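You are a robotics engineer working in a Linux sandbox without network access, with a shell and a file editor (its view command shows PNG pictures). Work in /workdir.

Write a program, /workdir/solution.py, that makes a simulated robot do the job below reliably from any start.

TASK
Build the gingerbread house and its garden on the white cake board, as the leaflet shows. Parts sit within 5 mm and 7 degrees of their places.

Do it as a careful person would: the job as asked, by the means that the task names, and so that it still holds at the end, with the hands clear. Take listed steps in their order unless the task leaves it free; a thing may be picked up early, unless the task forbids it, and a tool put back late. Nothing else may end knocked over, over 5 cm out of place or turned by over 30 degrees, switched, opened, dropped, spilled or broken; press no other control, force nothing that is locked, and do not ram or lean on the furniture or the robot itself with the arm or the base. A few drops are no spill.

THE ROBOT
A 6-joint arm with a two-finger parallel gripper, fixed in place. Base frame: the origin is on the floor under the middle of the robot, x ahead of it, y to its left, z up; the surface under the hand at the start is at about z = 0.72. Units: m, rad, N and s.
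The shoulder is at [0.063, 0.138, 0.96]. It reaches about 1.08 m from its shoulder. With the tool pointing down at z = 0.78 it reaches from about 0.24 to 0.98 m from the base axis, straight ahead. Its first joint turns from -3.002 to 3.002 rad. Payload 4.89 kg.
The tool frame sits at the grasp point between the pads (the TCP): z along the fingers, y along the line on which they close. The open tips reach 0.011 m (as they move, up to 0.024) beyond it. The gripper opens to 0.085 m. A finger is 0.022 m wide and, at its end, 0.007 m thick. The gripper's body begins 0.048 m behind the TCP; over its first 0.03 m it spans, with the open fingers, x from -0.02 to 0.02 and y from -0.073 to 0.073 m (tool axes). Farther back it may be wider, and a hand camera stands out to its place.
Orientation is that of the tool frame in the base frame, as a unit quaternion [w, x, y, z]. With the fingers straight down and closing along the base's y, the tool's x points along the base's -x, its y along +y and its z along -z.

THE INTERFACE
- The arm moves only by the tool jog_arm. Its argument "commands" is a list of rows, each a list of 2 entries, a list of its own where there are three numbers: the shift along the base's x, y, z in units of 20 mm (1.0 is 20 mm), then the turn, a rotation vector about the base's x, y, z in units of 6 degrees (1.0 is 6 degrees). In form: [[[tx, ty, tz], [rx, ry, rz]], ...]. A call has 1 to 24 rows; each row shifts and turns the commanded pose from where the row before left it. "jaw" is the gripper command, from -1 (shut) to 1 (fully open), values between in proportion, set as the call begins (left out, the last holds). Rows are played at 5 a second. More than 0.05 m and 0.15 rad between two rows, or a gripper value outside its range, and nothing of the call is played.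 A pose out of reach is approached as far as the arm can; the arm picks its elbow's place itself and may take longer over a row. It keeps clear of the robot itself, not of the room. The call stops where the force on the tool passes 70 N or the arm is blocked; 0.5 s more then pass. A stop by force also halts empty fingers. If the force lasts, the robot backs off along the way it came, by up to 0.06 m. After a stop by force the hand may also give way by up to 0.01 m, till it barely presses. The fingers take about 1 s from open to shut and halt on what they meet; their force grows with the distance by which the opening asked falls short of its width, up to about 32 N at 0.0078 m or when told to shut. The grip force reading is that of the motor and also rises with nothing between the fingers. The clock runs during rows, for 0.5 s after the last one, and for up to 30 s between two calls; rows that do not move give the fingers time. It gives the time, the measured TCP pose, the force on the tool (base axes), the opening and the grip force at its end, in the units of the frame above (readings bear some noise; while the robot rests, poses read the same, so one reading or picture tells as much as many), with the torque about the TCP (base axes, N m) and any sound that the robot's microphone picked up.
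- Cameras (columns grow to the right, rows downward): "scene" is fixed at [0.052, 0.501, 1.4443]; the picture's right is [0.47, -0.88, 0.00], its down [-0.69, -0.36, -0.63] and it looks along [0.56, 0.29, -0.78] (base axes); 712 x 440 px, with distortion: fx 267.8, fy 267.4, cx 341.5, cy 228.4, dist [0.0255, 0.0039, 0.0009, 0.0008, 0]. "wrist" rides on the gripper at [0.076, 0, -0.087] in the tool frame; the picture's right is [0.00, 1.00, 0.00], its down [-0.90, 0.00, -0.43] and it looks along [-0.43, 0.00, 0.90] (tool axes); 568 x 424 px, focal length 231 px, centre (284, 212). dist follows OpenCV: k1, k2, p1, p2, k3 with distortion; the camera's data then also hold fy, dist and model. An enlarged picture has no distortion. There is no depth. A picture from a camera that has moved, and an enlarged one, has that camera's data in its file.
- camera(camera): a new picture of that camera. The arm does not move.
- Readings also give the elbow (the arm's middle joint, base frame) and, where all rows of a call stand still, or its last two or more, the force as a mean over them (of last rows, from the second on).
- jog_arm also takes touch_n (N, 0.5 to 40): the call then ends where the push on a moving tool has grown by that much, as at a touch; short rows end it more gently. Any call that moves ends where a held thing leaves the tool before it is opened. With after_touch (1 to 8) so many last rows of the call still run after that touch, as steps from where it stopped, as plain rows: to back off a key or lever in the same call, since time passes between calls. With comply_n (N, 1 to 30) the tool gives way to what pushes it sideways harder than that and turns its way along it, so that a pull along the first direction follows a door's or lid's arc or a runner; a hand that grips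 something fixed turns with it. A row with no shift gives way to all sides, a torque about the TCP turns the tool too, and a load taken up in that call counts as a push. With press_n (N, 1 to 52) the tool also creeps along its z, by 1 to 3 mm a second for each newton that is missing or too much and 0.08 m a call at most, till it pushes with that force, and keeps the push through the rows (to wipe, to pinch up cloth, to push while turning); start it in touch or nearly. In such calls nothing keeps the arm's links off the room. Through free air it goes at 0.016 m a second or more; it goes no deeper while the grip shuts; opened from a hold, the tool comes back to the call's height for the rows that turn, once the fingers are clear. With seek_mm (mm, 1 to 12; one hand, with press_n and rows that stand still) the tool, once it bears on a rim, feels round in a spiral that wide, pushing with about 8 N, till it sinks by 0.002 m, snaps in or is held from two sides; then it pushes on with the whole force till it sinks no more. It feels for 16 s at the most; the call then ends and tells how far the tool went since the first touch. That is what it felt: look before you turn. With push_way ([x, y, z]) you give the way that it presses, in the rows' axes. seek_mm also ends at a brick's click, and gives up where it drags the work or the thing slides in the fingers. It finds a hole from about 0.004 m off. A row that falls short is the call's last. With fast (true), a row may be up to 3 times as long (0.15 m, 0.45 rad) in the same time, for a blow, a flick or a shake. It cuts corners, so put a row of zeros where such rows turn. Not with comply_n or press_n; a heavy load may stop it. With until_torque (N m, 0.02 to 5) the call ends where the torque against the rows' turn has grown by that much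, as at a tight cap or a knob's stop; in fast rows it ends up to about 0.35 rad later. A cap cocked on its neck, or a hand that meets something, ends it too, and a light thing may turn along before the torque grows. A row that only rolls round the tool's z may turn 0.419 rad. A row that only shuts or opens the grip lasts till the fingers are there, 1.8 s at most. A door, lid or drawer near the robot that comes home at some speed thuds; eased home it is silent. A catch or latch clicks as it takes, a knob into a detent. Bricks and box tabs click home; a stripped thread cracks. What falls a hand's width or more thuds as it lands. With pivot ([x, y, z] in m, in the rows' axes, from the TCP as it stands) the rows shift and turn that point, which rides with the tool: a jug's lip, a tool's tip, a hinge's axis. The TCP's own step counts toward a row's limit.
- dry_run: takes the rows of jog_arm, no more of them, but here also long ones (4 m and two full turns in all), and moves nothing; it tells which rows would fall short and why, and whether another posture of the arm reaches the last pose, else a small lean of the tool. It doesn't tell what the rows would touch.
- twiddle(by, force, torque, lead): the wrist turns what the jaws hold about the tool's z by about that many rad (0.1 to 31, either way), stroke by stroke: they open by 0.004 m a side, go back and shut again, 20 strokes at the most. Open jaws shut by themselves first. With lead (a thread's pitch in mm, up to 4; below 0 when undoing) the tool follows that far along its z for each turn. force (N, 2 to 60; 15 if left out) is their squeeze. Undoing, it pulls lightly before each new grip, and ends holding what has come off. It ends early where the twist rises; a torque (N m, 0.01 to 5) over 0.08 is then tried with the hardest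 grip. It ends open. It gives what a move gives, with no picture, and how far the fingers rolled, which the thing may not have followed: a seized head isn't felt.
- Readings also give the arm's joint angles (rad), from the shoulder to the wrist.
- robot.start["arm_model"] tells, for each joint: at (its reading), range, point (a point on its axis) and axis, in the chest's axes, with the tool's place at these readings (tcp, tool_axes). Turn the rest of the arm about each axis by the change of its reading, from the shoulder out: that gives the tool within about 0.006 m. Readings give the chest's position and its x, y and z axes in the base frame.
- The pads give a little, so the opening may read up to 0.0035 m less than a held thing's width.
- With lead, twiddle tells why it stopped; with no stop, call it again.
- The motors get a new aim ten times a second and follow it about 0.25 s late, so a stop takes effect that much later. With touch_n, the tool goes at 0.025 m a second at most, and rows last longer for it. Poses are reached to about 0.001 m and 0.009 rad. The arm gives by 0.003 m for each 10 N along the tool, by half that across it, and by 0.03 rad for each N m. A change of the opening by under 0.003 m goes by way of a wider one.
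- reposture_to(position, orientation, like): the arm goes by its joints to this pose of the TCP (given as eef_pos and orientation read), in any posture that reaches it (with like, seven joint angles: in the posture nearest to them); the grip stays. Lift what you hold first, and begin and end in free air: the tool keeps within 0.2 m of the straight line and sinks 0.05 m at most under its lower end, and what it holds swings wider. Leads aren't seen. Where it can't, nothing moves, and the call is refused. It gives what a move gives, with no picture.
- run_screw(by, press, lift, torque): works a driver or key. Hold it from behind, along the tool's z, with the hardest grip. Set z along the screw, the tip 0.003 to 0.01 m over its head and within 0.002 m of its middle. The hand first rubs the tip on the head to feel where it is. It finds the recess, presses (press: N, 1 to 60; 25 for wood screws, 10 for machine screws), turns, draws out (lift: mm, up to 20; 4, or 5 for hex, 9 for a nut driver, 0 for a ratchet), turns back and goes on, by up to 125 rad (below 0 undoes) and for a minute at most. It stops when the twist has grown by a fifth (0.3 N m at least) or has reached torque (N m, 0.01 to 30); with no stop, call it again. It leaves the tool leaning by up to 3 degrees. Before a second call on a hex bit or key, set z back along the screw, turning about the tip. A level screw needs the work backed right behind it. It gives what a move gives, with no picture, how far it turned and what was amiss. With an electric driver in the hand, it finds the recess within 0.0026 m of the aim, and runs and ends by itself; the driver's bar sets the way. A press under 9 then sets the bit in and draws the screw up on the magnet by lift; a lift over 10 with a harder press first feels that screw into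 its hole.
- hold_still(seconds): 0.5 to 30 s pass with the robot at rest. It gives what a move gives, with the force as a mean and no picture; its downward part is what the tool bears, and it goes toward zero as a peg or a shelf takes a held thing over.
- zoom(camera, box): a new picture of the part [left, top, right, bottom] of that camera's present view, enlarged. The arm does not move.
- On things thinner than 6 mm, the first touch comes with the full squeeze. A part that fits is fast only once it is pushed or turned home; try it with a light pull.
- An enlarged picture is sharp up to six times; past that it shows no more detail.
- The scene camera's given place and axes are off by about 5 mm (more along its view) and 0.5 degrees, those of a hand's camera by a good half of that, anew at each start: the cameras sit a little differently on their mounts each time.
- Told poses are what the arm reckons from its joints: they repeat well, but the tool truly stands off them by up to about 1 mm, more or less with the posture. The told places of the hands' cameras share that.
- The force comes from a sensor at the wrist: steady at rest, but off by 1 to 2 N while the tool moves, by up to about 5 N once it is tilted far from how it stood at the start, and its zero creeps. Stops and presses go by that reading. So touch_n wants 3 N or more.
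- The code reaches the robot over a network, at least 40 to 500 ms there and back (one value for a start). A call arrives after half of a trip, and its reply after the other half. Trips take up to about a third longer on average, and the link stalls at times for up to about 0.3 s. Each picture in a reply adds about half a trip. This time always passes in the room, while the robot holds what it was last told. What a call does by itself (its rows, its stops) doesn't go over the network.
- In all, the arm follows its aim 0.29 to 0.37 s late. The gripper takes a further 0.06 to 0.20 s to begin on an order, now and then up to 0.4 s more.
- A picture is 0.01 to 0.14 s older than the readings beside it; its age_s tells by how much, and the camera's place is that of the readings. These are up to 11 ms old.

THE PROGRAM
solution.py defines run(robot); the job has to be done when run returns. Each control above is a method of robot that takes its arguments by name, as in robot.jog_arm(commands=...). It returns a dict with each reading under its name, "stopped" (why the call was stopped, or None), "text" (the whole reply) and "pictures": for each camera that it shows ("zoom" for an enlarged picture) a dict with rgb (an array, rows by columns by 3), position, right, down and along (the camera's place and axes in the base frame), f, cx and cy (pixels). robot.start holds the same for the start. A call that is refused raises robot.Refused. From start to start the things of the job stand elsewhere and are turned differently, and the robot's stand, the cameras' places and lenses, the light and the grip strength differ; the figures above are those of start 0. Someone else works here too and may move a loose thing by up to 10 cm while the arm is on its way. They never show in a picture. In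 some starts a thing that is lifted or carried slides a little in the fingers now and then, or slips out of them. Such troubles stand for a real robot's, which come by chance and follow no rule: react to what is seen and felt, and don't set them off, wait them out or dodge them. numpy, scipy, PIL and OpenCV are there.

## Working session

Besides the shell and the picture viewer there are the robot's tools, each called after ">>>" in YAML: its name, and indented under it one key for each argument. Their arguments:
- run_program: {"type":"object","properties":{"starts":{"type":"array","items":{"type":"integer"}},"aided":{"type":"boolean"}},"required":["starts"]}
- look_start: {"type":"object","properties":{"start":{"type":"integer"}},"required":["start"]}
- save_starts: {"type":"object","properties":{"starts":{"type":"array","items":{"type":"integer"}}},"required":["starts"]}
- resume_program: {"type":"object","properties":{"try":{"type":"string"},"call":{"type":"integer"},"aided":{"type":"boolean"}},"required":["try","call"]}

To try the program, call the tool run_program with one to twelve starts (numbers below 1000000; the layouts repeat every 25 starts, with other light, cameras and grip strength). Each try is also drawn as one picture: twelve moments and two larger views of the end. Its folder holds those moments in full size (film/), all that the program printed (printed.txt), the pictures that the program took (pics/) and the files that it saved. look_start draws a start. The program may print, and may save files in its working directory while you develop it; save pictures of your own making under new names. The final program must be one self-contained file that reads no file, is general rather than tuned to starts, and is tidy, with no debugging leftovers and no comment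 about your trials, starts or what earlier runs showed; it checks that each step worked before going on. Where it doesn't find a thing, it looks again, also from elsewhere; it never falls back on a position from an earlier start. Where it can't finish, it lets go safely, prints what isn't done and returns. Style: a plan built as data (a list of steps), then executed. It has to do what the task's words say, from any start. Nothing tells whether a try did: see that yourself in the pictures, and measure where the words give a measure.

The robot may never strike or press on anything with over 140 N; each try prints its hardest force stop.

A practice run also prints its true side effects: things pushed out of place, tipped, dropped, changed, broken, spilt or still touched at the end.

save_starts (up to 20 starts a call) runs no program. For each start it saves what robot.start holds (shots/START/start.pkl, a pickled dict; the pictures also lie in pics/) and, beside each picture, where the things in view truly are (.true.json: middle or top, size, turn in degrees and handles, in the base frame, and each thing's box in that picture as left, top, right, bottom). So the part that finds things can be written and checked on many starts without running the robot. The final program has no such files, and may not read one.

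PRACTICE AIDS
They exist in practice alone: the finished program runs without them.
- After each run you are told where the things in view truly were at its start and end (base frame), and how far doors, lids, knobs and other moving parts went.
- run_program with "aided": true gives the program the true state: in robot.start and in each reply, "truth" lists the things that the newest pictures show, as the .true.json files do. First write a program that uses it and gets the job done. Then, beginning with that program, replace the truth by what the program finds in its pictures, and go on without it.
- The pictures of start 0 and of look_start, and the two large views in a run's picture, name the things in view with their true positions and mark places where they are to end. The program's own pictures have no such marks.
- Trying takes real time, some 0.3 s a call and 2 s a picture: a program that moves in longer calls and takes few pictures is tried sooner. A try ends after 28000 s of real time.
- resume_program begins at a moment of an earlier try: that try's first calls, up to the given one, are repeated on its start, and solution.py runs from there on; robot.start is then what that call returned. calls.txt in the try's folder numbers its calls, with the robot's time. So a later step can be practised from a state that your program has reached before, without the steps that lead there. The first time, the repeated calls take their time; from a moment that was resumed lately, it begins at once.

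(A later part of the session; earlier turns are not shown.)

```bash
cd /workdir; cat src/f_find.py
```

```text
# ---------------------------------------------------------------- searching pictures for things

class Field:
    """How strongly pictures show a colour at the points over a level patch of the table."""

    def __init__(self, views, colour, patch, half, step, hidden=None, ground=None):
        self.step, self.layers, self.slices = step, {}, {}
        self.unknown = {"pale": 0.5, "white": 0.5, "dark": 0.1}.get(colour, 0.2)
        self.size = tuple(int(2 * length / step) + 1 for length in half)
        self.corner = patch @ shift(-half[0], -half[1], 0)
        self.images = {}
        for view in views:
            scale = view.scale(view.on_plane(view.size / 2, patch[2, 3]))
            weight = 1 - (hidden[view] if hidden else view.hand).astype(np.float32)
            image = np.dstack([view.shows(colour, scale) * weight, weight]) * np.float32(scale * MM)
            self.images[view] = cv2.GaussianBlur(image, (0, 0), max(0.4 * step * scale, 0.3))
        cells = np.stack(np.meshgrid(*map(np.arange, self.size), [0]), -1)[:, :, 0]
        self.places = carry(self.corner, cells * step)
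        self.floors = np.round(ground(self.places) / step).astype(int) if ground else np.zeros(cells.shape[:2], int)

    def slice(self, height):
        if height not in self.slices:
            total = np.zeros(self.size[::-1] + (2,), np.float32)
            for view, image in self.images.items():
                local = inverse(view.pose) @ self.corner
                lens = np.array([[view.f, 0, view.centre[0] - 0.5], [0, view.f, view.centre[1] - 0.5], [0, 0, 1]])
                plane = np.c_[local[:3, :2] * self.step, local[:3, 3] + local[:3, 2] * height * self.step]
                total += cv2.warpPerspective(image, lens @ plane, self.size, flags=cv2.INTER_LINEAR | cv2.WARP_INVERSE_MAP)
            self.slices[height] = (total[..., 0] + 0.05 * self.unknown) / (total[..., 1] + 0.05)
        return self.slices[height]

    def layer(self, height):
        """The values so many steps above the ground."""
        if height not in self.layers:
            self.layers[height] = sum(self.slice(height + floor) * (self.floors == floor)
                                      for floor in np.unique(self.floors)).astype(np.float32)
        return self.layers[height]

    def scan(self, inside, outside, yaws, count=1, allowed=True, apart=0.012):
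        """The best level poses for a pattern of points that should show the colour and points that should not."""
        points = np.vstack([inside, outside])
        weights = np.r_[np.full(len(inside), 1 / len(inside)), np.full(len(outside), -1 / len(outside))]
        pad = int(np.linalg.norm(points[:, :2], axis=1).max() / self.step) + 2
        heights = np.round(points[:, 2] / self.step).astype(int)
        layers = {k: np.pad(self.layer(k), pad, constant_values=self.unknown) for k in set(heights)}
        wide, deep = self.size
        best, best_yaw = np.full((deep, wide), -1, np.float32), np.zeros((deep, wide), np.float32)
        for yaw in yaws:
            cells = np.round(carry(turn(0, 0, yaw), points)[:, :2] / self.step).astype(int) + pad
            total = np.zeros((deep, wide), np.float32)
            for (i, j), k, weight in zip(cells, heights, weights):
                cv2.scaleAdd(layers[k][j:j + deep, i:i + wide], weight, total, total)
            best_yaw[total > best] = yaw
            best = np.maximum(best, total)
        best = np.where(allowed, best, -1).astype(np.float32)
        rows, columns = np.nonzero(best == cv2.dilate(best, np.ones((2 * int(apart / self.step) + 1,) * 2, np.uint8)))
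        peaks = [(rows[k], columns[k]) for k in np.argsort(-best[rows, columns])[:count]]
        return [(best[j, i], self.corner @ shift(*self.step * np.array([i, j, self.floors[j, i]])) @ turn(0, 0, best_yaw[j, i]))
                for j, i in peaks]


def along(outline, gap, z=0.0):
    """Points all round an outline (mm), in metres."""
    sides = zip(outline, np.roll(outline, -1, 0))
    points = np.vstack([np.linspace(a, b, int(np.linalg.norm(b - a) / gap) + 1, endpoint=False) for a, b in sides])
    return np.c_[points, np.full(len(points), z)] * MM


def patch_at(point, z):
    return shift(point[0], point[1], z)


def find_board(views, near, span, yaws, hidden=None):
    """The cake board by the pattern of its slots, within span of a point of its top; or None."""
    field = Field(views, "dark", patch_at(near, near[2]), (span + 0.17, span + 0.17), 3 * MM, hidden)
    slots = np.vstack([along(inset(slot, 3.3), 12) for slot in SLOTS])
    plain = np.vstack([along(inset(slot, -6), 16) for slot in SLOTS] + [along(inset(BOARD_EDGE, 8), 30)])
    plain = plain[cKDTree(slots).query(plain)[0] > 8 * MM]
    allowed = np.linalg.norm(field.places - near, axis=2) < span
    fits = [fit_board(pose, views, slack_of(5, (1, 1, 3)), (3, 3, 1.5, 0.7), hidden)
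            for score, pose in field.scan(scattered(slots, 50), scattered(plain, 70), yaws, 3, allowed) if score > 0.15]
    return max((found for found in fits if found.good(0.55, 40)), key=lambda found: found.count, default=None)


def white_of(board, views):
    spots = carry(board, along(inset(BOARD_EDGE, 9), 10))
    tints = [tint_of(view.read(cv2.blur(view.rgb, (5, 5)), view.project(spots)[None])[0][
                         view.at(view.hand, view.project(spots)) == 0]) for view in views]
    return np.median(np.vstack(tints), axis=0)


def calibrate(lens, sightings):
    """Sets the camera's seat so that all views agree on the board; returns its pose. sightings: view -> board's pose."""
    marks = [m for view, pose in sightings.items() for m in board_marks(view, pose, 2.5, view.hand)]
    first, units = next(iter(sightings.values())), slack_of(3, 0.3)

    def misfits(steps):
        lens.seat = nudged(np.eye(4), steps[:6] * units)
        board = nudged(first, steps[6:] * units)
        return np.concatenate([0.15 * m.weights * m.errors(board) for m in marks] + [0.3 * steps[:6], steps[9:11]])

    steps = least_squares(misfits, np.zeros(12)).x
    steps = least_squares(misfits, steps, loss="soft_l1", f_scale=0.1).x
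    misfits(steps)
    return nudged(first, steps[6:] * units)


def find_tray(shape, scene, views, hidden):
    """A parts board by its outline, and its way round by the dark grooves between its rails; or None."""
    patch = patch_at(scene.board[:3, 3], scene.top + TRAY_THICK)
    grooves = down_the_middle(GROOVES[shape], 12) + RAIL_HIGH / 2 * UP
    ridges = np.vstack([grooves + (0, side, 0) for side in (-8 * MM, 8 * MM)]) + RAIL_HIGH / 2 * UP
    rims = [along(inset(TRAY_EDGE, by), 20) for by in (7, -8)]
    roofs = {view: (view.shows("brown", view.scale(patch[:3, 3])) > 0.5) * (shape is MAT) for view in views}
    bare = {view: hidden[view] | cv2.dilate(roofs[view].astype(np.uint8), np.ones((5, 5))) for view in views}
    best, most = None, 0.0
    for colour in ("mat",) if shape is MAT else ("white", "pale"):
        field = Field(views, colour, patch, (0.7, 0.7), 6 * MM, hidden)
        free = (np.linalg.norm(field.places - patch[:3, 3], axis=2) < 0.5) & (scene.ground(field.places) == 0)
        for _, rough in field.scan(*rims, np.arange(0, np.pi, 3 * DEG), 4, free, 0.05):
            dark = Field(views, "dark", rough, (0.23, 0.23), 2 * MM, bare)
            away = np.linalg.norm(dark.places - rough[:3, 3], axis=2)
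            for span, quarter in product((0.012, 0.09), range(4)):
                score, pose = dark.scan(grooves, ridges, (90 * quarter + np.array([-2, 0, 2])) * DEG, 1, away < span)[0]
                found = fit_shape(shape, pose, views, slack_of((10, 10, 0.3), (0.1, 0.1, 3)), (14, 8, 4, 2), hidden)
                if found.good(0.35, 60) and (score + 0.05) * found.share ** 2 > most:
                    best, most = Thing(shape, found.pose), (score + 0.05) * found.share ** 2
    return best


def landmarks(first, second):
    """The points in space at which two views show the same mark."""
    sift, found = cv2.SIFT_create(contrastThreshold=0.02), []
    for view in (first, second):
        grey = np.clip(view.rgb.mean(2) * 110 / np.median(view.rgb[view.hand == 0]), 0, 255).astype(np.uint8)
        found.append(sift.detectAndCompute(grey, 1 - view.hand))
    pairs = cv2.BFMatcher(crossCheck=True).match(found[0][1], found[1][1])
    pixels = np.array([(found[0][0][pair.queryIdx].pt, found[1][0][pair.trainIdx].pt) for pair in pairs]) + 0.25
    a, b = first.rays(pixels[:, 0]), second.rays(pixels[:, 1])
    between, normal = second.pose[:3, 3] - first.pose[:3, 3], np.cross(a, b)
    depth = (np.cross(between, b) * normal).sum(1) / (normal ** 2).sum(1)
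    return (first.pose[:3, 3] + depth[:, None] * a)[(abs(unit(normal) @ between) < 3 * MM) & (depth > 0)]


def find_leaflet(scene, views):
    """The leaflet by its print: the only marks that lie in a leaning plane behind the cake board."""
    patch = patch_at(scene.board[:3, 3], scene.top) @ turn(0, 0, heading(scene.board[:3, 3] - AXIS) - np.pi / 2)
    points = carry(inverse(patch), np.vstack([landmarks(*pair) for pair in combinations(views, 2)]))
    points = points[(abs(points - (0, 0.35, 0.15)) < (0.5, 0.3, 0.13)).all(1)]
    best, on_it = None, points[:0]
    for yaw in np.arange(-45, 45) * DEG:
        plane = turn(0, 0, yaw) @ turn(-LEAFLET_LEAN, 0, 0)
        depths = points @ plane[:3, 1]
        for near in abs(depths[:, None] - depths[::4]).T < 5 * MM:
            if near.sum() > len(on_it):
                best, on_it = plane, points[near]
    if len(on_it) < 25:
        return None
    local = carry(inverse(best), on_it)
    depth = local[:, 1].mean() + 2 * MM
    across = np.sort(local[:, 0])
    counts = np.searchsorted(across, across + 0.41) - np.arange(len(across))
    middle = (across[counts.argmax()] + across[counts.argmax() + counts.max() - 1]) / 2
    return Thing(LEAFLET, patch @ best @ shift(middle, depth, depth * np.tan(LEAFLET_LEAN)))


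def find_wall(scene, views, hidden):
    """Where the table top ends beyond the pink board, as a pose whose x points into the wall."""
    mat = scene.furniture[MAT].pose
    outward = heading(mat[:3, 3] - scene.board[:3, 3])
    yaw = min((heading(mat[:3, 0]) + k * np.pi / 2 for k in range(4)), key=lambda angle: abs(wrapped(angle - outward)))
    patch = patch_at(mat[:3, 3], scene.top) @ turn(0, 0, yaw)
    field = Field(views, "pale", patch @ shift(0.4, 0, 0), (0.3, 0.3), 4 * MM, hidden)
    beyond = np.array([(x, y, 0) for x in (0.005, 0.012, 0.02) for y in np.linspace(-0.16, 0.16, 17)])
    ahead = carry(inverse(patch), field.places)
    score, pose = field.scan(beyond, beyond * (-1, 1, 1), np.arange(-6, 7) * DEG, 1, (ahead[..., 0] > 0.15) & (abs(ahead[..., 1]) < 0.005))[0]
    return pose if score > 0.04 else None


@lru_cache(maxsize=None)
def pattern(shape, rest):
    """The colour that a resting shape shows from above, points on that part of it, and points in the air round it."""
    pose = resting(shape, RESTS[shape][rest][0])
    solid = int(shape is CHIMNEY and rest == 0)
    cloud = carry(pose, shape.clouds[solid])
    body = cloud.mean(0) + 0.85 * (cloud - cloud.mean(0))
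    planes = ConvexHull(carry(pose, shape.solids[solid].points)).equations
    box = np.stack(np.meshgrid(*[np.arange(a - 0.016, b + 0.017, 3 * MM) for a, b in zip(body.min(0), body.max(0))]), -1)
    box = box.reshape(-1, 3)
    outside = (box @ planes[:, :3].T + planes[:, 3]).max(1)
    abreast = (box[:, 2] > max(cloud[:, 2].min(), 0)) & (box[:, 2] < body[:, 2].max() + (1 if solid else 8) * MM)
    count = 20 if shape.radius < 0.015 or shape is LOLLIPOP else 40
    return shape.solids[solid].colour, scattered(body, count), scattered(box[abreast & (abs(outside - 6 * MM) < 2 * MM)], count)


def with_stick(pose, views, hidden):
    """A lollipop's pose with its ball fitted, and turned to where the pictures show its stick."""
    def marker(view, trial, reach):
        return outline_marks(view, LOLLIPOP.solids[:1], trial, reach, hidden[view])

    about = frame(origin=carry(pose, LOLLIPOP.body))
    ball = carry(fit(pose, views, marker, slack_of(5, 0.01), np.array([5, 2.5, 1]) * MM, about).pose, LOLLIPOP.body)
    ways = np.array([np.cos(rise) * level(bearing) + np.sin(rise) * UP for rise in np.arange(-32, 21, 4) * DEG
                     for bearing in np.arange(0, 360, 3) * DEG])
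    points = ball + ways[:, None] * np.linspace(16, 58, 15)[:, None] * MM
    total, seen = 0, 0
    for view in views:
        width, pixels = view.scale(ball) * MM, view.project(points)
        logs = np.log(cv2.GaussianBlur(view.rgb, (0, 0), max(width, 0.5)) + 5)
        aside = unit(pixels[:, -1:] - pixels[:, :1])[..., ::-1] * [-1, 1] * 5.5 * width
        ridge = np.minimum(*[(view.read(logs, pixels) - view.read(logs, pixels + k * aside))[..., 1:].mean(-1) for k in (-1, 1)])
        shown = (view.at(hidden[view], pixels) == 0) & (np.linalg.norm(pixels - view.project(ball), axis=-1) > 14 * width)
        total, seen = total + (np.clip(ridge, -0.1, 0.3) * shown).sum(1), seen + shown.sum(1)
    return frame(origin=ball) @ swing(UP, -ways[(total / (seen + 10)).argmax()]) @ shift(*-LOLLIPOP.body)


def floor_under(scene, thing):
    """The height below which a standing part is hidden by the rails or the slot that it stands in."""
    ground = scene.ground(thing.middle)
    if ground > TRAY_THICK:
        return scene.top + ground + (MM if thing.upright else -0.01)
    return scene.top + ground + RAIL_HIGH + 3 * MM if thing.standing else -np.inf


def fill_of(shape, pose, views, hidden, floor):
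    """How much of a shape's body shows in its colour at a pose, from 0 to 1."""
    body = carry(pose, shape.body + 0.8 * (shape.flesh - shape.body))
    fills = [np.zeros(0)]
    for view in views:
        pixels = view.project(body[body[:, 2] > floor])
        pixels = pixels[view.at(view.silhouette(shape.solids[1:], pose, hidden[view] & COVERED), pixels) == 0]
        if len(pixels):
            colours = view.read(cv2.blur(view.rgb, (3, 3)), pixels[None])[0]
            fills.append(softly(view.lens.kinship(colours, shape.colour) + 0.05, 0.04))
    fills = np.concatenate(fills)
    return min(fills.sum() / (len(fills) + 2) / (0.7 if shape.flat or shape is ROOF else 0.85), 1)


def refit(scene, thing, views, slack, reaches, hidden=None, guesses=()):
    """The best fit of a thing's outline to pictures, begun at its pose and at the guesses.

    The slack of an upright thing goes by its own axes.
    """
    shape, floor, favour = thing.shape, floor_under(scene, thing), 0.1 * (thing.standing or thing.state == "placed")
    hidden = hidden or {view: scene.hidden(view, thing) for view in views}
    about = frame(thing.pose[:3, :3] if thing.upright else None, thing.middle)
    starts = [(thing.pose, reaches[-2:])] * bool(len(guesses)) + [(pose, reaches) for pose in (thing.pose, *guesses)]
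    fits = [fit_shape(shape, pose, views, slack, each, hidden, floor, about) for pose, each in starts]
    for found in fits:
        found.fill = fill_of(shape, found.pose, views, hidden, floor)
    bonuses = [favour * (pose is thing.pose) for pose, _ in starts]
    return max(zip(fits, bonuses), key=lambda pair: pair[0].merit + 0.01 * pair[0].fill + pair[1])[0]


def end_for_end(thing):
    """The pose in which a chimney or a gumdrop would fill the same room the other way round."""
    if thing.shape is CHIMNEY or thing.shape in GUMDROPS.values():
        return [pivoted(thing.pose, thing.shape.middle, turn(0, np.pi, 0))]
    return []


def other_poses(thing):
    """Poses that a thing may have come to, and to which a fit from its own would not find the way."""
    pose, half = thing.pose, thing.shape.half_base
    if thing.standing and thing.state == "placed":
        return ([pivoted(pose, (end * half, 0, 0), turn(0, end * rise * MM / (2 * half), 0))
                 for end in (-1, 1) for rise in (7, 14)] + [moved(pose, rise * MM * UP) for rise in (7, 14, 26)])
    if thing.standing:
        return [pose @ turn(lean * DEG, 0, 0) for lean in (-9, 9)]
    return end_for_end(thing)


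SLIDES = np.stack(np.meshgrid(np.arange(-3, 3.1, 0.3) * MM, np.arange(-6, 19, 0.3) * MM, np.arange(-12, 12.1, 0.3) * DEG), -1)
SLIDES = SLIDES.reshape(-1, 3).astype(np.float32)       # along the pads, out of the fingers, and round between them


def corners_in_sight(outline, eye):
    """Which corners of a biscuit's outline (x, z) an eye in its plane can see."""
    contour, shares = (outline / MM).astype(np.float32), np.linspace(0.02, 0.7, 60)[:, None]
    return np.array([all(cv2.pointPolygonTest(contour, tuple(point / MM), False) < 0
                         for point in corner + shares * (eye - corner)) for corner in outline])


def edge_steps(view, colour, pixels, scale, covered):
    """For every half row of a strip through those pixels: how surely the colour begins there, how surely it ends,
    how surely there is a crease, and how much of another colour the strip has had up to there."""
    rows, pixels = np.arange(0, view.size[1], 0.5), pixels[pixels[:, 1].argsort()]
    columns = np.interp(rows, pixels[:, 1], pixels[:, 0]) + np.linspace(-1, 1, 9)[:, None] * MM * scale
    strip = np.stack(np.broadcast_arrays(columns, rows), -1)
    profile = view.read(view.rgb, strip).mean(0)
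    smooth = gaussian_filter1d(profile, 1.6, axis=0)
    slope, light = np.linalg.norm(gaussian_filter1d(profile, 1.6, axis=0, order=1), axis=1), smooth.mean(1)
    steps = slope / (maximum_filter1d(slope, 7) + 1e-9) * np.clip((slope - 0.5) / (light + 25) / 0.012, 0, 1)
    leeway, border = 2 * int(MM * scale) + 1, abs(rows - rows.mean()) > rows.mean() - 4
    unseen = maximum_filter1d(view.at(covered, strip[4]), 3 * leeway) > 0
    usual = np.percentile(light[(rows > pixels[0, 1]) & (rows < pixels[-1, 1]) | border], 65)
    kin = np.maximum(softly(view.lens.kinship(smooth, colour) + 0.02, 0.04), np.clip(2 - 4 * light / usual, 0, 1))
    begins, ends = (steps * (0.3 + 0.7 * np.roll(kin, -inward)) * (1 - 0.6 * np.roll(kin, inward)) for inward in (5, -5))
    foreign = (kin < 0.4) & (light > 1.15 * usual) & ~unseen
    return [np.select([border, unseen], [0.25, 0.6], maximum_filter1d(each, width))
            for each, width in ((begins, 1), (ends, leeway), (steps, leeway))] + [np.cumsum(foreign)]


def slide_of(thing, view, about, hidden, bumped):
    """How a biscuit has slid and turned between the pads, by where its corners show along its edge."""
    outline = thing.shape.solids[0].points.reshape(4, -1, 3)[1] * (1, 0, 1)
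    seen = corners_in_sight(outline[:, ::2], carry(inverse(thing.pose), view.pose[:3, 3])[::2])
    pixels = view.project(carry(thing.pose, outline[seen]))
    begins, ends, crease, foreign = edge_steps(view, thing.shape.colour, pixels, view.scale(thing.middle), hidden & ~view.hand)
    x, y, z = carry(inverse(about) @ thing.pose, outline).T.astype(np.float32)[..., None]
    cos, sin = np.cos(SLIDES[:, 2]), np.sin(SLIDES[:, 2])
    x, z = x * cos + z * sin + SLIDES[:, 0], z * cos - x * sin + SLIDES[:, 1]
    down, depth = (a * x + b * y + c * z + d for a, b, c, d in (inverse(view.pose) @ about)[1:3].astype(np.float32))
    rows = np.clip(2 * (view.centre[1] + view.f * down / depth) + 0.5, 4, len(ends) - 5).astype(int)
    top, bottom, between = rows.min(0), rows.max(0), rows[seen][pixels[:, 1].argsort()[1:-1]]
    score = begins[top] + ends[bottom] + 0.7 * crease[between].sum(0) / max(len(between), 1) ** 0.7
    score -= 0.3 * np.log1p(foreign[bottom - 4] - foreign[top + 4])
    score -= 0.1 * np.log1p((SLIDES / (0.8 * MM, 2 * MM, (2 if bumped else 0.5) * DEG)) ** 2).sum(1)
    still = (abs(SLIDES) < (1.6 * MM, 0.4 * MM, 0.4 * DEG)).all(1)
    along, out, angle = SLIDES[score.argmax()] * (score.max() > score[still].max() + (0.3 if bumped else 0.55))
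    return shift(along, 0, out) @ turn(0, angle, 0)


def fit_held(scene, thing, pinch, view, doubt):
    """A fit of the thing in the fingers; the doubt is "fresh" after the grasp, "bumped" after a touch, or "slight"."""
    shape, hidden, play = thing.shape, {view: scene.hidden(view, thing)}, pinch.play
    about = frame(view.tool[:3, :3], carry(thing.pose, pinch.spots.mean(0)))

    def fitted(shifts, turns, reaches, change=np.eye(4)):
        start = about @ change @ inverse(about) @ thing.pose
        return fit_shape(shape, start, [view], slack_of(shifts, turns), reaches, hidden, about=about)

    if shape.flat:
        slide = slide_of(thing, view, about, hidden[view], doubt == "bumped")
        slack = ((2, 1, 0.4), (0.15, 0.15, 1)) if doubt == "fresh" else ((0.7, 0.4, 0.3), (0.1, 0.1, 0.4))
        slid, stayed = (fitted(*slack, (2, 1, 0.4), change) for change in (slide, np.eye(4)))
        return stayed if stayed.count > 1.25 * slid.count else slid
    if doubt == "slight":
        found = fitted((0.7, 0.4, 0.3), (play / 2, 1, play / 2), (2, 1, 0.4))
        if found.good(0.7, 8):
            return found
    if shape is LOLLIPOP:
        aside = unit(np.cross([0, 1, 0], about[:3, :3].T @ thing.pose[:3, 2]))
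        fits = [fitted((1, 0.6, 1), play, (5, 3, 1.5, 0.5), turn(0, pitch * DEG, 0) @ turn(*aside * yaw * DEG))
                for pitch in (0, -10, 10, -22, 22, -36, 36) for yaw in (0, -12, 12)]
        return max(fits, key=lambda found: 2 * found.count - found.sought + 3 * (found is fits[0]))
    return fitted((2, 0.6, 2), (play, 4, play), (8, 6, 4, 2, 1, 0.4))


def candidates(scene, shape, views, patch, half, step, count):
    """Things of a shape that the pictures may show over a patch, each with its merit."""
    hidden = {view: scene.hidden(view) for view in views}
    fields = {colour: Field(views, colour, patch, half, step, hidden, scene.ground)
              for colour in {pattern(shape, rest)[0] for rest in range(len(RESTS[shape]))}}
    for rest, (tipped, period) in enumerate(RESTS[shape]):
        colour, inside, outside = pattern(shape, rest)
        field, apart = fields[colour], max(0.012, 0.4 * shape.radius)
        yaws = np.arange(0, period, (7.5 if shape.radius > 0.03 else 15) * DEG) if period and shape is not LOLLIPOP else [0]
        peaks = field.scan(inside, outside, yaws, count, apart=apart)
        for tray in (tray for tray in GROOVES if tray in scene.furniture and shape.flat and rest == 0):
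            local = inverse(patch) @ scene.furniture[tray].pose
            grooves = cKDTree(carry(patch @ local, down_the_middle(GROOVES[tray], 3))[:, :2])
            peaks += field.scan(inside, outside, [heading(local[:3, 0])], count, grooves.query(field.places[..., :2])[0] < 5 * MM, apart)
        for score, place in peaks:
            thing = Thing(shape, place @ resting(shape, tipped))
            near = [view for view in views if view.holds(thing.middle)]
            if score > 0.1 and near:
                if shape is LOLLIPOP:
                    thing.pose = with_stick(thing.pose, near, hidden)
                slack = slack_of((5, 5, 3), (1, 1, 12) if thing.standing else (3, 3, 12))
                found = refit(scene, thing, near, slack, (5, 4, 2, 1, 0.6), hidden, end_for_end(thing) * bool(rest))
                yield found.merit, Thing(shape, found.pose)


def search(scene, views, patch, half, step, least):
    """Adds to the scene those of its missing parts that the pictures surely show over a patch.

    Returns the points at which they may show others, the likeliest first.
    """
    finds = []
    for sure in (0.75, least):
        finds = sorted((find for shape in KIT if scene.missing(shape)
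                        for find in candidates(scene, shape, views, patch, half, step, 2 * scene.missing(shape) + 2)),
                       key=lambda find: -find[0] - 2 * find[1].shape.radius)
        for merit, thing in finds:
            if merit > sure and scene.admits(thing):
                scene.parts.append(thing)
    return [thing.middle for merit, thing in finds if merit > 0.3 and scene.admits(thing)]
```

```bash
cd /workdir; cat src/e_scene.py src/g_look.py
```

```text
# ---------------------------------------------------------------- what stands on the table

TABLE_TOP = 0.72


@dataclass(eq=False)
class Thing:
    shape: Shape
    pose: np.ndarray
    state: str = "loose"    # or "placed", "broken"

    @property
    def middle(self):
        return carry(self.pose, self.shape.body)

    @property
    def corners(self):
        return carry(self.pose, self.shape.corners)

    @property
    def upright(self):
        return self.pose[2, 2] > 0.9

    @property
    def standing(self):
        """Whether it is a biscuit on its edge."""
        return self.shape.flat and self.upright

    def gaps_to(self, other):
        return cKDTree(carry(other.pose, other.shape.cloud)).query(carry(self.pose, self.shape.sketch))[0]


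def slab_gaps(thing, points):
    """How far points are from the box round a thing's first solid."""
    corners = thing.shape.solids[0].points
    beyond = abs(carry(inverse(thing.pose), points) - thing.shape.body) - np.ptp(corners, axis=0) / 2
    return np.linalg.norm(np.maximum(beyond, 0), axis=-1) + np.minimum(beyond.max(-1), 0)


class Scene:
    """The table's height, the wall at its end, the boards and the leaflet (furniture), and the parts.

    Things that have not been found yet may stand up to clutter above the table.
    """

    def __init__(self):
        self.top, self.clutter, self.wall, self.furniture, self.parts = TABLE_TOP, LEAFLET.high, None, {}, []

    @property
    def board(self):
        return self.furniture[BOARD].pose

    @property
    def table(self):
        """A pose on the table under the cake board, with x along the row of boards and y away from the robot."""
        ahead = heading(self.board[:3, 3] - AXIS)
        if MAT in self.furniture:
            ahead += wrapped(4 * (heading(self.furniture[MAT].pose[:3, 1]) - ahead)) / 4
        return shift(*self.board[:2, 3], self.top) @ turn(0, 0, ahead - np.pi / 2)

    def missing(self, shape):
        return KIT[shape] - sum(part.shape is shape for part in self.parts)

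    def loose(self, shape):
        return [part for part in self.parts if part.shape is shape and part.state == "loose"]

    def admits(self, thing):
        """Whether such a part is missing, and no other is known to be where it is."""
        return self.missing(thing.shape) and all((thing.gaps_to(part) < 4 * MM).mean() < 0.25 for part in self.parts)

    def move_board(self, pose):
        for part in self.parts:
            if part.state == "placed":
                part.pose = pose @ inverse(self.board) @ part.pose
        self.furniture[BOARD] = Thing(BOARD, pose)

    def ground(self, points):
        """The height above the table of the surface under each point."""
        heights = np.zeros(np.shape(points)[:-1])
        for shape, thing in self.furniture.items():
            if shape is not LEAFLET:
                size = np.ptp(shape.solids[0].points, axis=0)
                over = (abs(carry(inverse(thing.pose), points)[..., :2]) < size[:2] / 2).all(-1)
                heights = np.where(over, size[2], heights)
        return heights

    def hidden(self, view, but=None):
        """A mask of what the hand, the leaflet and the known parts cover; for one part, of what may mask it."""
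        front, alike, margin = view.blank(), view.blank(), np.ones((5, 5), np.uint8)
        for thing in (thing for thing in self.parts if thing is not but):
            outline = view.silhouette(thing.shape.solids, thing.pose)
            front |= outline & in_front(view, thing, but) if but and outline.any() else outline
            if but and thing.shape.colour == but.shape.colour:
                alike |= outline
        mask = cv2.dilate(front, margin) * COVERED | cv2.dilate(alike, margin) * ALIKE | view.hand
        leaflet = self.furniture.get(LEAFLET)
        if leaflet and not (but and carry(inverse(leaflet.pose), but.middle)[1] < 0):
            mask |= view.silhouette(LEAFLET.solids, leaflet.pose)
        return mask


def in_front(view, thing, other):
    """A mask that holds the pixels at which a thing is nearer to the camera than another."""
    own, others = (carry(inverse(view.pose) @ each.pose, each.shape.cloud) for each in (thing, other))
    pixels, mask = view.pixels(own), view.blank()
    beside = cKDTree(view.pixels(others)).query(pixels, 8)[1]
    radius = int(2.5 * MM * view.scale(thing.middle)) + 1
    for pixel in np.clip(pixels[own[:, 2] < others[beside, 2].min(1) + 2 * MM], -4000, 4000).astype(int):
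        cv2.circle(mask, tuple(pixel), radius, 1, -1)
    return mask


class Obstacles:
    """Measures how much room the robot has among the things of a scene."""

    def __init__(self, scene, but=None):
        self.scene = scene
        clouds = [carry(part.pose, part.shape.cloud) for part in scene.parts if part is not but]
        clouds += [carry(thing.pose, cloud) for thing in scene.furniture.values() for cloud in thing.shape.clouds[1:]]
        self.tree = cKDTree(np.vstack(clouds + [np.zeros((1, 3))]))

    def gaps(self, points, limit=0.1):
        gaps = self.tree.query(points, distance_upper_bound=limit)[0]
        gaps = np.minimum(gaps, points[:, 2] - self.scene.top)
        for thing in self.scene.furniture.values():
            gaps = np.minimum(gaps, slab_gaps(thing, points) - (8 * MM if thing.shape is LEAFLET else 0))
        if self.scene.wall is not None:
            gaps = np.minimum(gaps, -carry(inverse(self.scene.wall), points)[:, 0] - 5 * MM)
        return gaps

    def masked(self, thing, eye):
        """How much of a thing other things hide from an eye, from 0 to 1."""
        points = carry(thing.pose, thing.shape.sketch[:24])
        points = points[self.gaps(points, 0.01) > 3 * MM]
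        rays = points[:, None] + unit(eye - points)[:, None] * np.arange(0.005, 0.15, 0.004)[:, None]
        return (self.gaps(rays.reshape(-1, 3), 0.01) < 2.5 * MM).reshape(rays.shape[:2]).any(1).sum() / max(len(points), 1)

    def room(self, tool, opening, load=None, floor=0.0):
        """The least gap round the robot at a pose, with a load (points in the tool's frame); -1 out of reach.

        All that is lower than floor above the table counts as taken.
        """
        joints = joints_for(tool)
        if joints is None:
            return -1.0
        hand, chain = hand_balls(round(opening, 3)), skeleton(joints)[1]
        if load is not None:
            hand = np.vstack([hand, np.c_[load, np.zeros(len(load))]])
        centres, small = carry(tool, hand[:, :3]), hand[:, 3] < 15 * MM
        forearm = np.linspace(chain[1], chain[2], 9)
        links = np.vstack([forearm, np.linspace(chain[2], chain[3], 4), np.linspace(chain[3], chain[4], 3)])
        itself = np.linalg.norm(centres[~small, None] - forearm, axis=2).min(1) - hand[~small, 3] - 0.045
        column = np.linalg.norm(np.vstack([centres, chain[3:]])[:, :2] - AXIS[:2], axis=1) - 0.2
        return min((self.gaps(centres[small], 0.04) - hand[small, 3]).min(), itself.min(), column.min(),
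                   (self.gaps(centres[~small]) - hand[~small, 3]).min(), self.gaps(links).min() - 0.06,
                   (centres[:, 2] - hand[:, 3]).min() - self.scene.top - max(floor, self.scene.clutter))

    def clear(self, poses, opening, load=None, margin=0.0, floor=0.0):
        return all(self.room(pose, opening, load, floor) > margin for pose in poses[::5] + poses)

    def lift_to_clear(self, shape, pose):
        """How far a part has to be raised from a pose to stand free of everything."""
        points = carry(pose, shape.cloud)
        lifts = np.arange(0.15, -MM, -MM)
        return next((lift for lift in lifts if self.gaps(points + lift * UP, 0.01).min() < 1.5 * MM), 0.0)

    def climb(self, pose, height, opening, load, margin):
        """A pose at that height with a free, straight way to this one: right above it, else a little aside; or None."""
        margin, slant = min(self.room(pose, opening, load) - 2 * MM, margin), max(height - pose[2, 3], 0) / 4
        asides = [slant * level(heading(-pose[:3, 2]) + k * 45 * DEG) for k in (0, 1, -1, 2, -2, 3, -3, 4) if slant]
        tops = (raised(moved(pose, by), height) for by in [np.zeros(3)] + asides)
        return next((top for top in tops if self.clear(line(pose, top, 0.01), opening, load, margin)), None)

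    def route(self, start, end, opening, load=None, margin=4 * MM):
        """Poses that lead from start to end well clear of everything, over the top if need be; or None."""
        low = min(self.room(start, opening, load), self.room(end, opening, load), 0.014) - 2 * MM
        near = np.linalg.norm(step_between(start, end) / slack_of(130, 40)) < 1
        if near and low > 4 * MM and self.clear(line(start, end, 0.01), opening, load, low):
            return line(start, end, 0.025)
        for height in self.scene.top + np.arange(0.12, 0.42, 0.03):
            up, over = (self.climb(pose, height, opening, load, margin) for pose in (start, end))
            if up is None or over is None:
                return None
            if self.clear(sweep(up, over, 0.015, 0.08), opening, load, 3 * margin, 0.07):
                return line(start, up, 0.025) + sweep(up, over) + line(over, end, 0.025)
        return None


def raised(pose, height):
    """The pose lifted to a height, and drawn in as far as the arm's reach then demands."""
    if pose[2, 3] >= height:
        return pose
    inward = -level(heading(pose[:3, 3] - AXIS))
    options = [moved(pose, (height - pose[2, 3]) * UP + 0.02 * k * inward) for k in range(12)]
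    return next((option for option in options if joints_for(option) is not None), options[0])


# ---------------------------------------------------------------- looking round

def disc(middle, radius):
    return middle + np.c_[circle(radius, corners=8), np.zeros(8)]


class Surveyor:
    """Moves the hand about and keeps the scene up to date."""

    def __init__(self, robot):
        self.arm, self.scene = Arm(robot), Scene()
        self.fixed_camera, self.sweeps_left = robot.start["pictures"]["scene"], 4

    def travel(self, pose, load=None):
        obstacles, way = Obstacles(self.scene), (self.arm.aim, pose, self.arm.opening, load)
        route = obstacles.route(*way) or obstacles.route(*way, 2 * MM)
        if route is None:
            raise Trouble("no free way")
        if self.arm.follow(route):
            raise Trouble(self.arm.stopped)
        self.arm.trim()

    def look(self, point, radius=None, distance=0.4, bearing=None, dip=60 * DEG, thing=None):
        """A view of a point, enlarged to hold that radius: as nearly from the asked side as room and sight allow."""
        bearing = heading(point - AXIS) if bearing is None else bearing
        obstacles, others, options = Obstacles(self.scene), Obstacles(self.scene, thing), []
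        for aside, steeper, farther in product((0, 20, -20, 45, -45, 75, -75, 110, -110), (0, -12, 12, 24), (1, 1.2, 1.5)):
            pose = looking(point, distance * farther, bearing + aside * DEG, dip + steeper * DEG)
            cost = abs(aside) / 45 + abs(steeper) / 15 + (farther - 1) * 4
            if thing and joints_for(pose) is not None:
                cost += 6 * others.masked(thing, carry(pose, CAMERA[:3, 3]))
                cost += 3 * thing.standing * (1 - abs(level(bearing + aside * DEG) @ thing.pose[:3, 1]))
            options.append((cost, pose))
        for _, pose in sorted(options, key=lambda option: option[0]):
            if (min(obstacles.room(pose, opening, floor=0.05) for opening in (FULL_OPENING, self.arm.opening)) > 0.02
                    and obstacles.route(self.arm.aim, pose, self.arm.opening)):
                self.travel(pose)
                if self.arm.opening < FULL_OPENING - 5 * MM:
                    self.arm.grip(FULL_OPENING)
                if radius is None:
                    return self.arm.picture()
                return self.arm.picture(np.vstack([disc(point, radius), thing.corners if thing else point]))
        raise Trouble("no place to look from")

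    def looks(self, *requests):
        """The views for those of the requests (arguments of look) that can be had."""
        views = []
        for request in requests:
            with suppress(Trouble):
                views.append(self.look(*request))
        return views

    def first_sight_of_board(self):
        """Wide views, beginning where the fixed camera points, until one shows the cake board."""
        eye, along = np.array(self.fixed_camera["position"]), np.array(self.fixed_camera["along"])
        facing = heading(self.arm.pose[:3, 3] - AXIS)
        facing += np.clip(wrapped(heading(eye + along * (TABLE_TOP - eye[2]) / along[2] - AXIS) - facing), -30 * DEG, 30 * DEG)
        for aside, reach in ((0, 0.6), (20, 0.6), (-20, 0.6), (0, 0.75), (45, 0.6), (-35, 0.6), (75, 0.6)):
            point = AXIS + reach * level(facing + aside * DEG) + (TABLE_TOP + BOARD_THICK) * UP
            views = self.looks((point, None, 0.55, None, 65 * DEG))
            found = views and find_board(views, point, 0.5, np.arange(0, 360, 4) * DEG)
            if found:
                return found.pose
        raise Trouble("the cake board is not in sight")

    def survey(self):
        """Finds the cake board, calibrates the camera on it, and finds the furniture and the parts."""
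        scene, lens = self.scene, self.arm.lens
        scene.move_board(self.first_sight_of_board())
        middle = scene.board[:3, 3]
        ahead = heading(middle - AXIS)
        behind = frame(origin=middle) @ turn(0, 0, ahead - np.pi / 2)
        wide = self.looks(*[(carry(behind, (x, 0.16, 0)), None, 0.61, ahead, 52 * DEG) for x in (-0.2, 0, 0.2)])
        scene.move_board(fit_board(scene.board, wide, slack_of(5, (0.1, 0.1, 3)), (3, 1.5, 1)).pose)
        self.furnish(wide)
        scene.clutter = TRAY_THICK + GABLE.high + 0.01
        close = self.looks(*[(middle, 0.14, 0.28, ahead + aside * DEG, dip * DEG)
                             for aside, dip in ((60, 50), (30, 80), (0, 48), (-30, 80), (-60, 50))])
        sightings = {view: self.sight_board(view, {view: scene.hidden(view)}) for view in close}
        sightings = {view: found.pose for view, found in sightings.items() if found}
        if len(sightings) < 3:
            raise Trouble("the cake board does not show well enough")
        board = calibrate(lens, sightings)
        scene.move_board(frame(origin=board[:3, 3]) @ turn(0, 0, heading(board[:3, 0])))
        scene.top = board[2, 3] - BOARD_THICK
        self.furnish(wide)
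        for x, bearing in ((-0.25, 10), (0.25, -10), (0, 0)):
            if len(scene.furniture) < 4 or scene.wall is None:
                wide += self.looks((carry(behind, (x, 0.05, 0)), 0.33, 0.52, ahead + bearing * DEG, 65 * DEG))
                self.furnish(wide)
        self.find_parts()
        scene.clutter = 0.0

    def follow_board(self, view, hidden, slack, reaches, span):
        """A fit of the cake board near where it was; the slots' floors can mislead it, so other starts are tried too."""
        board = self.scene.board
        board = patch_at(board[:3, 3], self.scene.top + BOARD_THICK) @ turn(0, 0, heading(board[:3, 0]))
        first = fit_board(board, [view], slack, reaches, hidden, True)
        starts = [board @ shift(x * span, y * span, 0) @ turn(0, 0, yaw * span / 0.12)
                  for x, y, yaw in product((0, -1, 1), repeat=3) if span and first.share < 0.85 and (x or y or yaw)]
        fits = [first] + [fit_board(start, [view], slack, reaches[-3:], hidden, True) for start in starts]
        return max(fits, key=lambda found: 1.12 * found.count + 3 if found is first else found.count)

    def sight_board(self, view, hidden):
        """The cake board in one view, even if it has been moved; or None."""
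        found = self.follow_board(view, hidden, slack_of(4, (0.3, 0.3, 1.5)), (5, 3, 1.5, 0.7), 6 * MM)
        if found.good(0.55, 25):
            return found
        return find_board([view], self.scene.board[:3, 3], 0.13, np.arange(0, 360, 3) * DEG, hidden)

    def furnish(self, views):
        """Finds the leaflet, the two parts boards and the wall in wide views."""
        scene = self.scene
        self.arm.lens.white = white_of(scene.board, views)
        scene.furniture = {BOARD: scene.furniture[BOARD]}
        hidden = {view: view.silhouette(BOARD.solids, scene.board, view.hand.copy()) for view in views}
        for shape in (LEAFLET, MAT, RACK):
            thing = find_leaflet(scene, views) if shape is LEAFLET else find_tray(shape, scene, views, hidden)
            if thing:
                scene.furniture[shape] = thing
                for view in views:
                    view.silhouette(shape.solids, thing.pose, hidden[view])
        scene.wall = find_wall(scene, views, hidden) if MAT in scene.furniture else None

    def find_parts(self):
        scene, table = self.scene, self.scene.table
        ahead = heading(table[:3, 1])
        stations = [(-0.3, 0.0, 25, 52), (-0.3, 0.0, -12, 50), (0.0, -0.06, 0, 68), (0.25, -0.04, -10, 62),
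                    (0.42, -0.04, -35, 62), (0.44, 0.2, -20, 56), (0.2, 0.2, 5, 60)]
        views = self.looks(*[(carry(table, (x, y, 0.02)), 0.2, 0.43, ahead + aside * DEG, dip * DEG) for x, y, aside, dip in stations])
        self.hunt(search(scene, views, table @ shift(0.05, 0.07, 0), (0.6, 0.36), 3 * MM, 0.6), KIT)

    def hunt(self, leads, shapes):
        """Looks closely at the leads, and then all over the table, till no part of those shapes is missing."""
        scene, tried = self.scene, []
        table = carry(scene.table, [(x, y, 0) for y in (-0.12, 0.06, 0.24) for x in (0.48, 0.3, 0.12, -0.06, -0.24, -0.42)])
        queue = [(point, 0.08) for point in leads[:6]] + [(point, 0.14) for point in table if self.sweeps_left > 0]
        while queue and any(scene.missing(shape) for shape in shapes):
            point, radius = queue.pop(0)
            self.sweeps_left -= (radius > 0.1) / len(table)
            if radius < 0.1 and any(np.linalg.norm(point - other) < 0.03 for other in tried):
                continue
            tried += [point] * (radius < 0.1)
            queue = [(lead, 0.08) for lead in self.search_round(point, radius)[:2] if len(tried) < 14] + queue

    def search_round(self, point, radius):
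        """Looks at a spot from two sides for missing parts; returns the doubtful finds."""
        point, ahead = np.r_[point[:2], self.scene.top + 0.02], heading(point - AXIS)
        views = self.looks(*[(point, radius, 0.16 + 1.2 * radius, ahead + aside * DEG, 55 * DEG) for aside in (30, -30)])
        return search(self.scene, views, patch_at(point, self.scene.top), (radius + 0.08,) * 2, 2.5 * MM, 0.52)

    def lose(self, thing):
        """Forgets where a part was and searches for it, first nearby."""
        self.scene.parts.remove(thing)
        self.hunt(self.search_round(thing.middle, 0.11 + thing.shape.radius / 2), [thing.shape])

    def sight(self, thing, slack, least):
        """Looks at a part from one side, if need be from two more; returns the best fit and its view."""
        ahead, sightings = heading(thing.middle - AXIS), []
        for aside, dip in ((0, 50), (55, 62), (-55, 62)):
            view = self.look(thing.middle, thing.shape.radius + 0.035, 0.19 + thing.shape.radius / 2,
                             ahead + aside * DEG, dip * DEG, thing)
            found = refit(self.scene, thing, [view], slack, (5, 3, 1.5, 0.6), guesses=other_poses(thing))
            sightings.append((found, view))
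            if found.merit > least or found.sought > 20 and found.fill < 0.3:
                break
        return max(sightings, key=lambda sighting: sighting[0].merit + 0.1 * sighting[0].fill)
```

```bash
cd /workdir; cat src/h_grasp.py
```

```text
# ---------------------------------------------------------------- choosing grasps

@dataclass(eq=False)
class Pinch:
    """Where the pads may bear on a part (mm)."""
    spots: list             # points midway between the pads that they should cover
    ways: list              # the directions along which they may close
    width: float
    shut: float             # the opening asked for: a light grip, as biscuits snap, but one that the fingers are sure of
    open: float             # the opening to come and go with
    floor: float = -99      # the fingertips stay above this height of the part
    play: float = 0.7       # degrees by which the part may sit askew between the pads
    cost: float = 0

    def __post_init__(self):
        self.spots, self.floor = np.array(self.spots, float) * MM, self.floor * MM
        self.width, self.shut, self.open = self.width * MM, self.shut * MM, self.open * MM
        self.axes = [frame(np.column_stack([np.cross(way, down), way, down])) @ turn(0, angle, 0)
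                     for way in self.ways for down in [unit(np.cross(way, np.cross(way, UP)))]
                     for angle in np.arange(-180, 180, 10) * DEG]


ACROSS_X, ACROSS_Y = ([level(angle), -level(angle)] for angle in (0, np.pi / 2))
CORNERWISE = [level(angle * DEG) for angle in (40, 140, 220, 320)]
ALL_ROUND = [level(angle) for angle in np.arange(0, 360, 15) * DEG]


def by_the_faces(shape, depth):
    low = shape.high / MM - depth
    return Pinch([(x, 0, low + z) for x in (-6, 0, 6) for z in (3, 8, 13)], ACROSS_Y, 6, 4.55, 12)


PINCHES = {
    GABLE: [by_the_faces(GABLE, 40)], WALL: [by_the_faces(WALL, 22)], FENCE: [by_the_faces(FENCE, 20)],
    FOOT: [by_the_faces(FOOT, 30)], TIP: [by_the_faces(TIP, 18)],
    ROOF: [Pinch([(0, 0, z) for z in range(10, 17)], ALL_ROUND, 17.6, 15, 30, floor=7.5, play=2)],
    CHIMNEY: [Pinch([(x, 0, z) for x in (-5, 0, 5) for z in (22, 27, 32)], ACROSS_Y, 22.4, 20.2, 34),
              Pinch([(0, y, z) for y in (-3, 0, 3) for z in (22, 27, 32)], ACROSS_X, 33.9, 31.7, 46, cost=0.3),
              Pinch([(0, 0, z) for z in (22, 27, 32)], CORNERWISE, 40.2, 37.7, 52, play=6, cost=4)],
    LOLLIPOP: [Pinch(np.vstack([np.eye(3), -np.eye(3)]) * 2.5 + BALL_AT * UP, ALL_ROUND, 21.8, 19, 28.5, play=4)],
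    **{shape: [Pinch([(0, 0, z) for z in range(7, 13)], ALL_ROUND, 17.6, 15, 28, play=2)] for shape in GUMDROPS.values()},
}


@dataclass
class Transfer:
    """A way to take a part from where it is to a goal."""
    pinch: Pinch
    hold: np.ndarray        # the tool's pose in the part's frame
    goal: np.ndarray        # the part's pose at the end
    cost: float


HOVER = 0.022       # the gap under a load as it sets out and as it arrives
AWKWARD = 3.3       # the cost of a transfer above which a stop on the way is considered
PAD_PLACES = np.array([(aside, 0, depth) for aside in np.arange(-9, 10, 1.5) for depth in np.arange(0, 17, 0.75)]) * MM


def pads_on(pinch, axes, poses, obstacles):
    """The hold with those axes that covers the spots best, the fingertips staying free at all of the part's poses."""
    reach, middle = tip_reach(pinch.width), pinch.spots.mean(0)
    spots = (pinch.spots - middle) @ axes[:3, :3] - PAD_PLACES[:, None]
    cover = np.clip(np.minimum(11 * MM - abs(spots[..., 0]), -spots[..., 2]) / (2.5 * MM), 0, 1).mean(1)
    costs = 4 * (1 - cover) + 12 * abs(PAD_PLACES[:, 0]) + 8 * PAD_PLACES[:, 2]
    tips = np.array([(x * 11 * MM, side * y, 0) for x in (-1, 0, 1) for side in (-1, 1)
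                     for y in (pinch.width / 2, pinch.open / 2 + 7 * MM)])
    tips = middle + (PAD_PLACES[:, None] + tips) @ axes[:3, :3].T
    gaps = np.min([obstacles.gaps(carry(pose, tips).reshape(-1, 3), 0.01).reshape(len(tips), -1).min(1) for pose in poses], 0)
    costs = costs + 150 * np.maximum(3 * MM - gaps, 0) + 2 * (gaps < 1.3 * MM)
    costs[(gaps < 0.5 * MM) | (tips[..., 2].min(1) < pinch.floor) | (cover < 0.5)] = np.inf
    best = costs.argmin()
    return frame(axes[:3, :3], middle + axes[:3, :3] @ (PAD_PLACES[best] - reach * UP)), costs[best]


def stand_off(shape, transfer):
    """How far the tool draws back along its z to have the fingertips well clear of the part."""
    corners = carry(inverse(transfer.hold), shape.cloud)
    between = corners[(abs(corners[:, 0]) < 0.02) & (abs(corners[:, 1]) < transfer.pinch.open / 2 + 0.015)]
    return tip_reach(transfer.pinch.width) - between[:, 2].min() + 0.012


def with_sag(points):
    """A load's points in the tool's frame, and those to which they may come as it slides in the fingers."""
    return np.vstack([points, points + 8 * MM * UP])


def stances(shape):
    """The ways in which a part may be left at a stop. A gumdrop may be left leaning, which is easier to reach."""
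    return RESTS[shape][:1] + [(turn(0, 22 * DEG, 0), 2 * np.pi)] * (shape in GUMDROPS.values()) + RESTS[shape][1:]


def settled(shape, pose):
    """The pose that a part comes to when it is let go at a stop: a gumdrop that leans rocks upright."""
    if shape in GUMDROPS.values() and pose[2, 2] > 0.8:
        return patch_at(pose[:3, 3], carry(pose, shape.corners)[:, 2].min())
    return squared(shape, pose)


def strain(tool):
    """A cost for leaning the tool and for coming near the arm's limits; inf out of reach."""
    lean = angle_between(tool[:3, 2], -UP)
    joints = joints_for(tool) if lean < 72 * DEG else None
    if joints is None:
        return np.inf
    margin = np.minimum(joints - JOINT_RANGE[:, 0], JOINT_RANGE[:, 1] - joints)
    return (lean / (45 * DEG)) ** 2 + 8 * max(lean - 48 * DEG, 0) + 3 * np.maximum(0.35 - margin, 0).sum() + 0.04 * abs(joints[5])


def remembered(method):
    """For a planner's questions about a pinch and a pose of the tool, which come up again and again."""
    def answer(self, pinch, tool, *more):
        key = (method, pinch, *np.round(tool[:3].ravel(), 4))
        if key not in self.answers:
            self.answers[key] = method(self, pinch, tool, *more)
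        return self.answers[key]
    return answer


class Planner:
    """Finds ways to take one part from pose to pose among the other things."""

    def __init__(self, scene, thing):
        self.scene, self.shape, self.obstacles, self.answers = scene, thing.shape, Obstacles(scene, thing), {}
        self.surface = cKDTree(thing.shape.cloud)

    @remembered
    def toll(self, pinch, tool):
        cost = strain(tool)
        return cost if cost == np.inf else cost + 200 * max(-self.obstacles.room(tool, pinch.open), 0)

    @remembered
    def possible(self, pinch, tool, axes, pose, lift):
        """Whether the pinch can be made so on the part at that pose, the other end of the way left aside."""
        hold, cost = pads_on(pinch, axes, (pose,), self.obstacles)
        return cost < np.inf and self.room(Transfer(pinch, hold, pose, 0), pose, lift) > 0

    def room(self, transfer, pose, lift):
        """The least gap round the hand as it comes to the part at a pose, and as it lifts it."""
        pinch, hold, balls = transfer.pinch, transfer.hold, hand_balls(transfer.pinch.open)
        way, tool = [hold] + line(hold, hold @ shift(0, 0, -stand_off(self.shape, transfer)), 0.012), pose @ hold
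        return min([(self.surface.query(carry(hold, balls[:, :3]))[0] - balls[:, 3]).min()]
                   + [self.obstacles.room(pose @ step, pinch.open) for step in way]
                   + [self.obstacles.room(step, pinch.width) for step in line(tool, moved(tool, lift * UP), 0.015)])

    def passable(self, transfer, start, lifts):
        """Whether there are routes for the hand to come and to leave, and to carry the part."""
        pinch, tools = transfer.pinch, [pose @ transfer.hold for pose in (start, transfer.goal)]
        back = shift(0, 0, -stand_off(self.shape, transfer))
        load = with_sag(carry(inverse(transfer.hold), self.shape.sketch))
        return (self.obstacles.route(*(moved(tool, lift * UP) for tool, lift in zip(tools, lifts)), pinch.width, load)
                and self.obstacles.route(*(tool @ back for tool in tools), pinch.open))

    def ranked_grasps(self, start, goal):
        """The grasps (cost, pinch, axes, rough hold, goal as spun) that may serve at both ends, by a rough cost."""
        ends, options = [goal @ spin for spin in spins(self.shape)], []
        for pinch in PINCHES[self.shape]:
            for axes in pinch.axes:
                rough = frame(axes[:3, :3], pinch.spots.mean(0) - tip_reach(pinch.width) * axes[:3, 2])
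                tool, blind = start @ rough, max(goal[2, :3] @ axes[:3, 0], 0)
                if self.shape is LOLLIPOP and goal[2, 2] > 0.9 and blind > 0.1:      # the ball would hide the stick
                    continue
                if abs(tool[2, 1]) < 0.45 and self.toll(pinch, tool) < np.inf:
                    cost = self.toll(pinch, tool) + 6 * tool[2, 1] ** 2 + pinch.cost + 0.3 * blind
                    options += [(cost + self.toll(pinch, end @ rough), pinch, axes, rough, end) for end in ends]
        return sorted((option for option in options if option[0] < 12), key=lambda option: option[0])

    def best_transfer(self, start, goal, patience=40):
        """The cheapest way from start to goal in one grasp, or None."""
        obstacles, best = self.obstacles, None
        lifts = [obstacles.lift_to_clear(self.shape, pose) + HOVER for pose in (start, goal)]
        for cost, pinch, axes, rough, end in self.ranked_grasps(start, goal):
            if patience <= 0 or best and cost >= best.cost:
                break
            ends = list(zip((start, end), lifts))
            if not all(self.possible(pinch, pose @ rough, axes, pose, lift) for pose, lift in ends):
                continue
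            patience -= 2 if best else 1
            hold, fit_cost = pads_on(pinch, axes, (start, end), obstacles)
            transfer = Transfer(pinch, hold, end, cost + fit_cost)
            rooms = [self.room(transfer, pose, lift) for pose, lift in ends] if fit_cost < np.inf else [0]
            if min(rooms) > 0.2 * MM:
                back = hold @ shift(0, 0, -stand_off(self.shape, transfer))
                for room, pose in zip(rooms, (start, end)):
                    transfer.cost += 100 * max(3 * MM - room, 0) + 1.5 * (room < 0.8 * MM)
                    transfer.cost += 30 * max(0.016 - obstacles.room(pose @ back, pinch.open), 0)
                transfer.cost += 3 * obstacles.masked(Thing(self.shape, end), carry(end @ hold, CAMERA[:3, 3]))
                if (best is None or transfer.cost < best.cost) and self.passable(transfer, start, lifts):
                    best = transfer
        return best

    def parking_places(self, tipped, period):
        """Poses in which the part could rest so on the pink board, with room all round; the handiest first."""
        if MAT not in self.scene.furniture:
            return []
        mat, places = self.scene.furniture[MAT].pose, []
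        for yaw in np.arange(0, period, 45 * DEG) if period else [0]:
            lying = turn(0, 0, yaw) @ resting(self.shape, tipped)
            points, options = carry(lying, self.shape.sketch[:50]), []
            for x, y in product(np.arange(-0.09, 0.091, 0.02), np.arange(-0.1, 0.061, 0.02)):
                gap = min(self.obstacles.tree.query(carry(mat, points + (x, y, 0)), distance_upper_bound=0.06)[0].min(), 0.06)
                if gap > 0.012 and (abs(points[:, :2] + (x, y)) < (0.125, 0.135)).all():
                    options.append((gap - 0.05 * np.hypot(x + 0.02, y + 0.03), mat @ shift(x, y, 0) @ lying))
            places += sorted(options, key=lambda option: -option[0])[:1]
        return [pose for _, pose in sorted(places, key=lambda place: -place[0])]

    def next_transfer(self, start, goal, stops=2):
        """The first transfer on a way to the goal with at most so many stops on the pink board; or None.

        Its cost is that of the worst transfer on the way; a stop is made only where going direct is awkward.
        """
        best, ways = self.best_transfer(start, goal), stances(self.shape)[:1 if start[2, 2] > 0.9 else None]
        for further in range(stops):
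            for place in (place for stance in ways for place in self.parking_places(*stance)):
                if best and (best.cost < AWKWARD or further):
                    return best
                first = self.best_transfer(start, place, 16)
                onward = first and self.next_transfer(settled(self.shape, first.goal), goal, further)
                if onward:
                    first.cost = max(first.cost - first.pinch.cost, onward.cost) + 0.6
                    best = first if best is None or first.cost < best.cost else best
        return best
```

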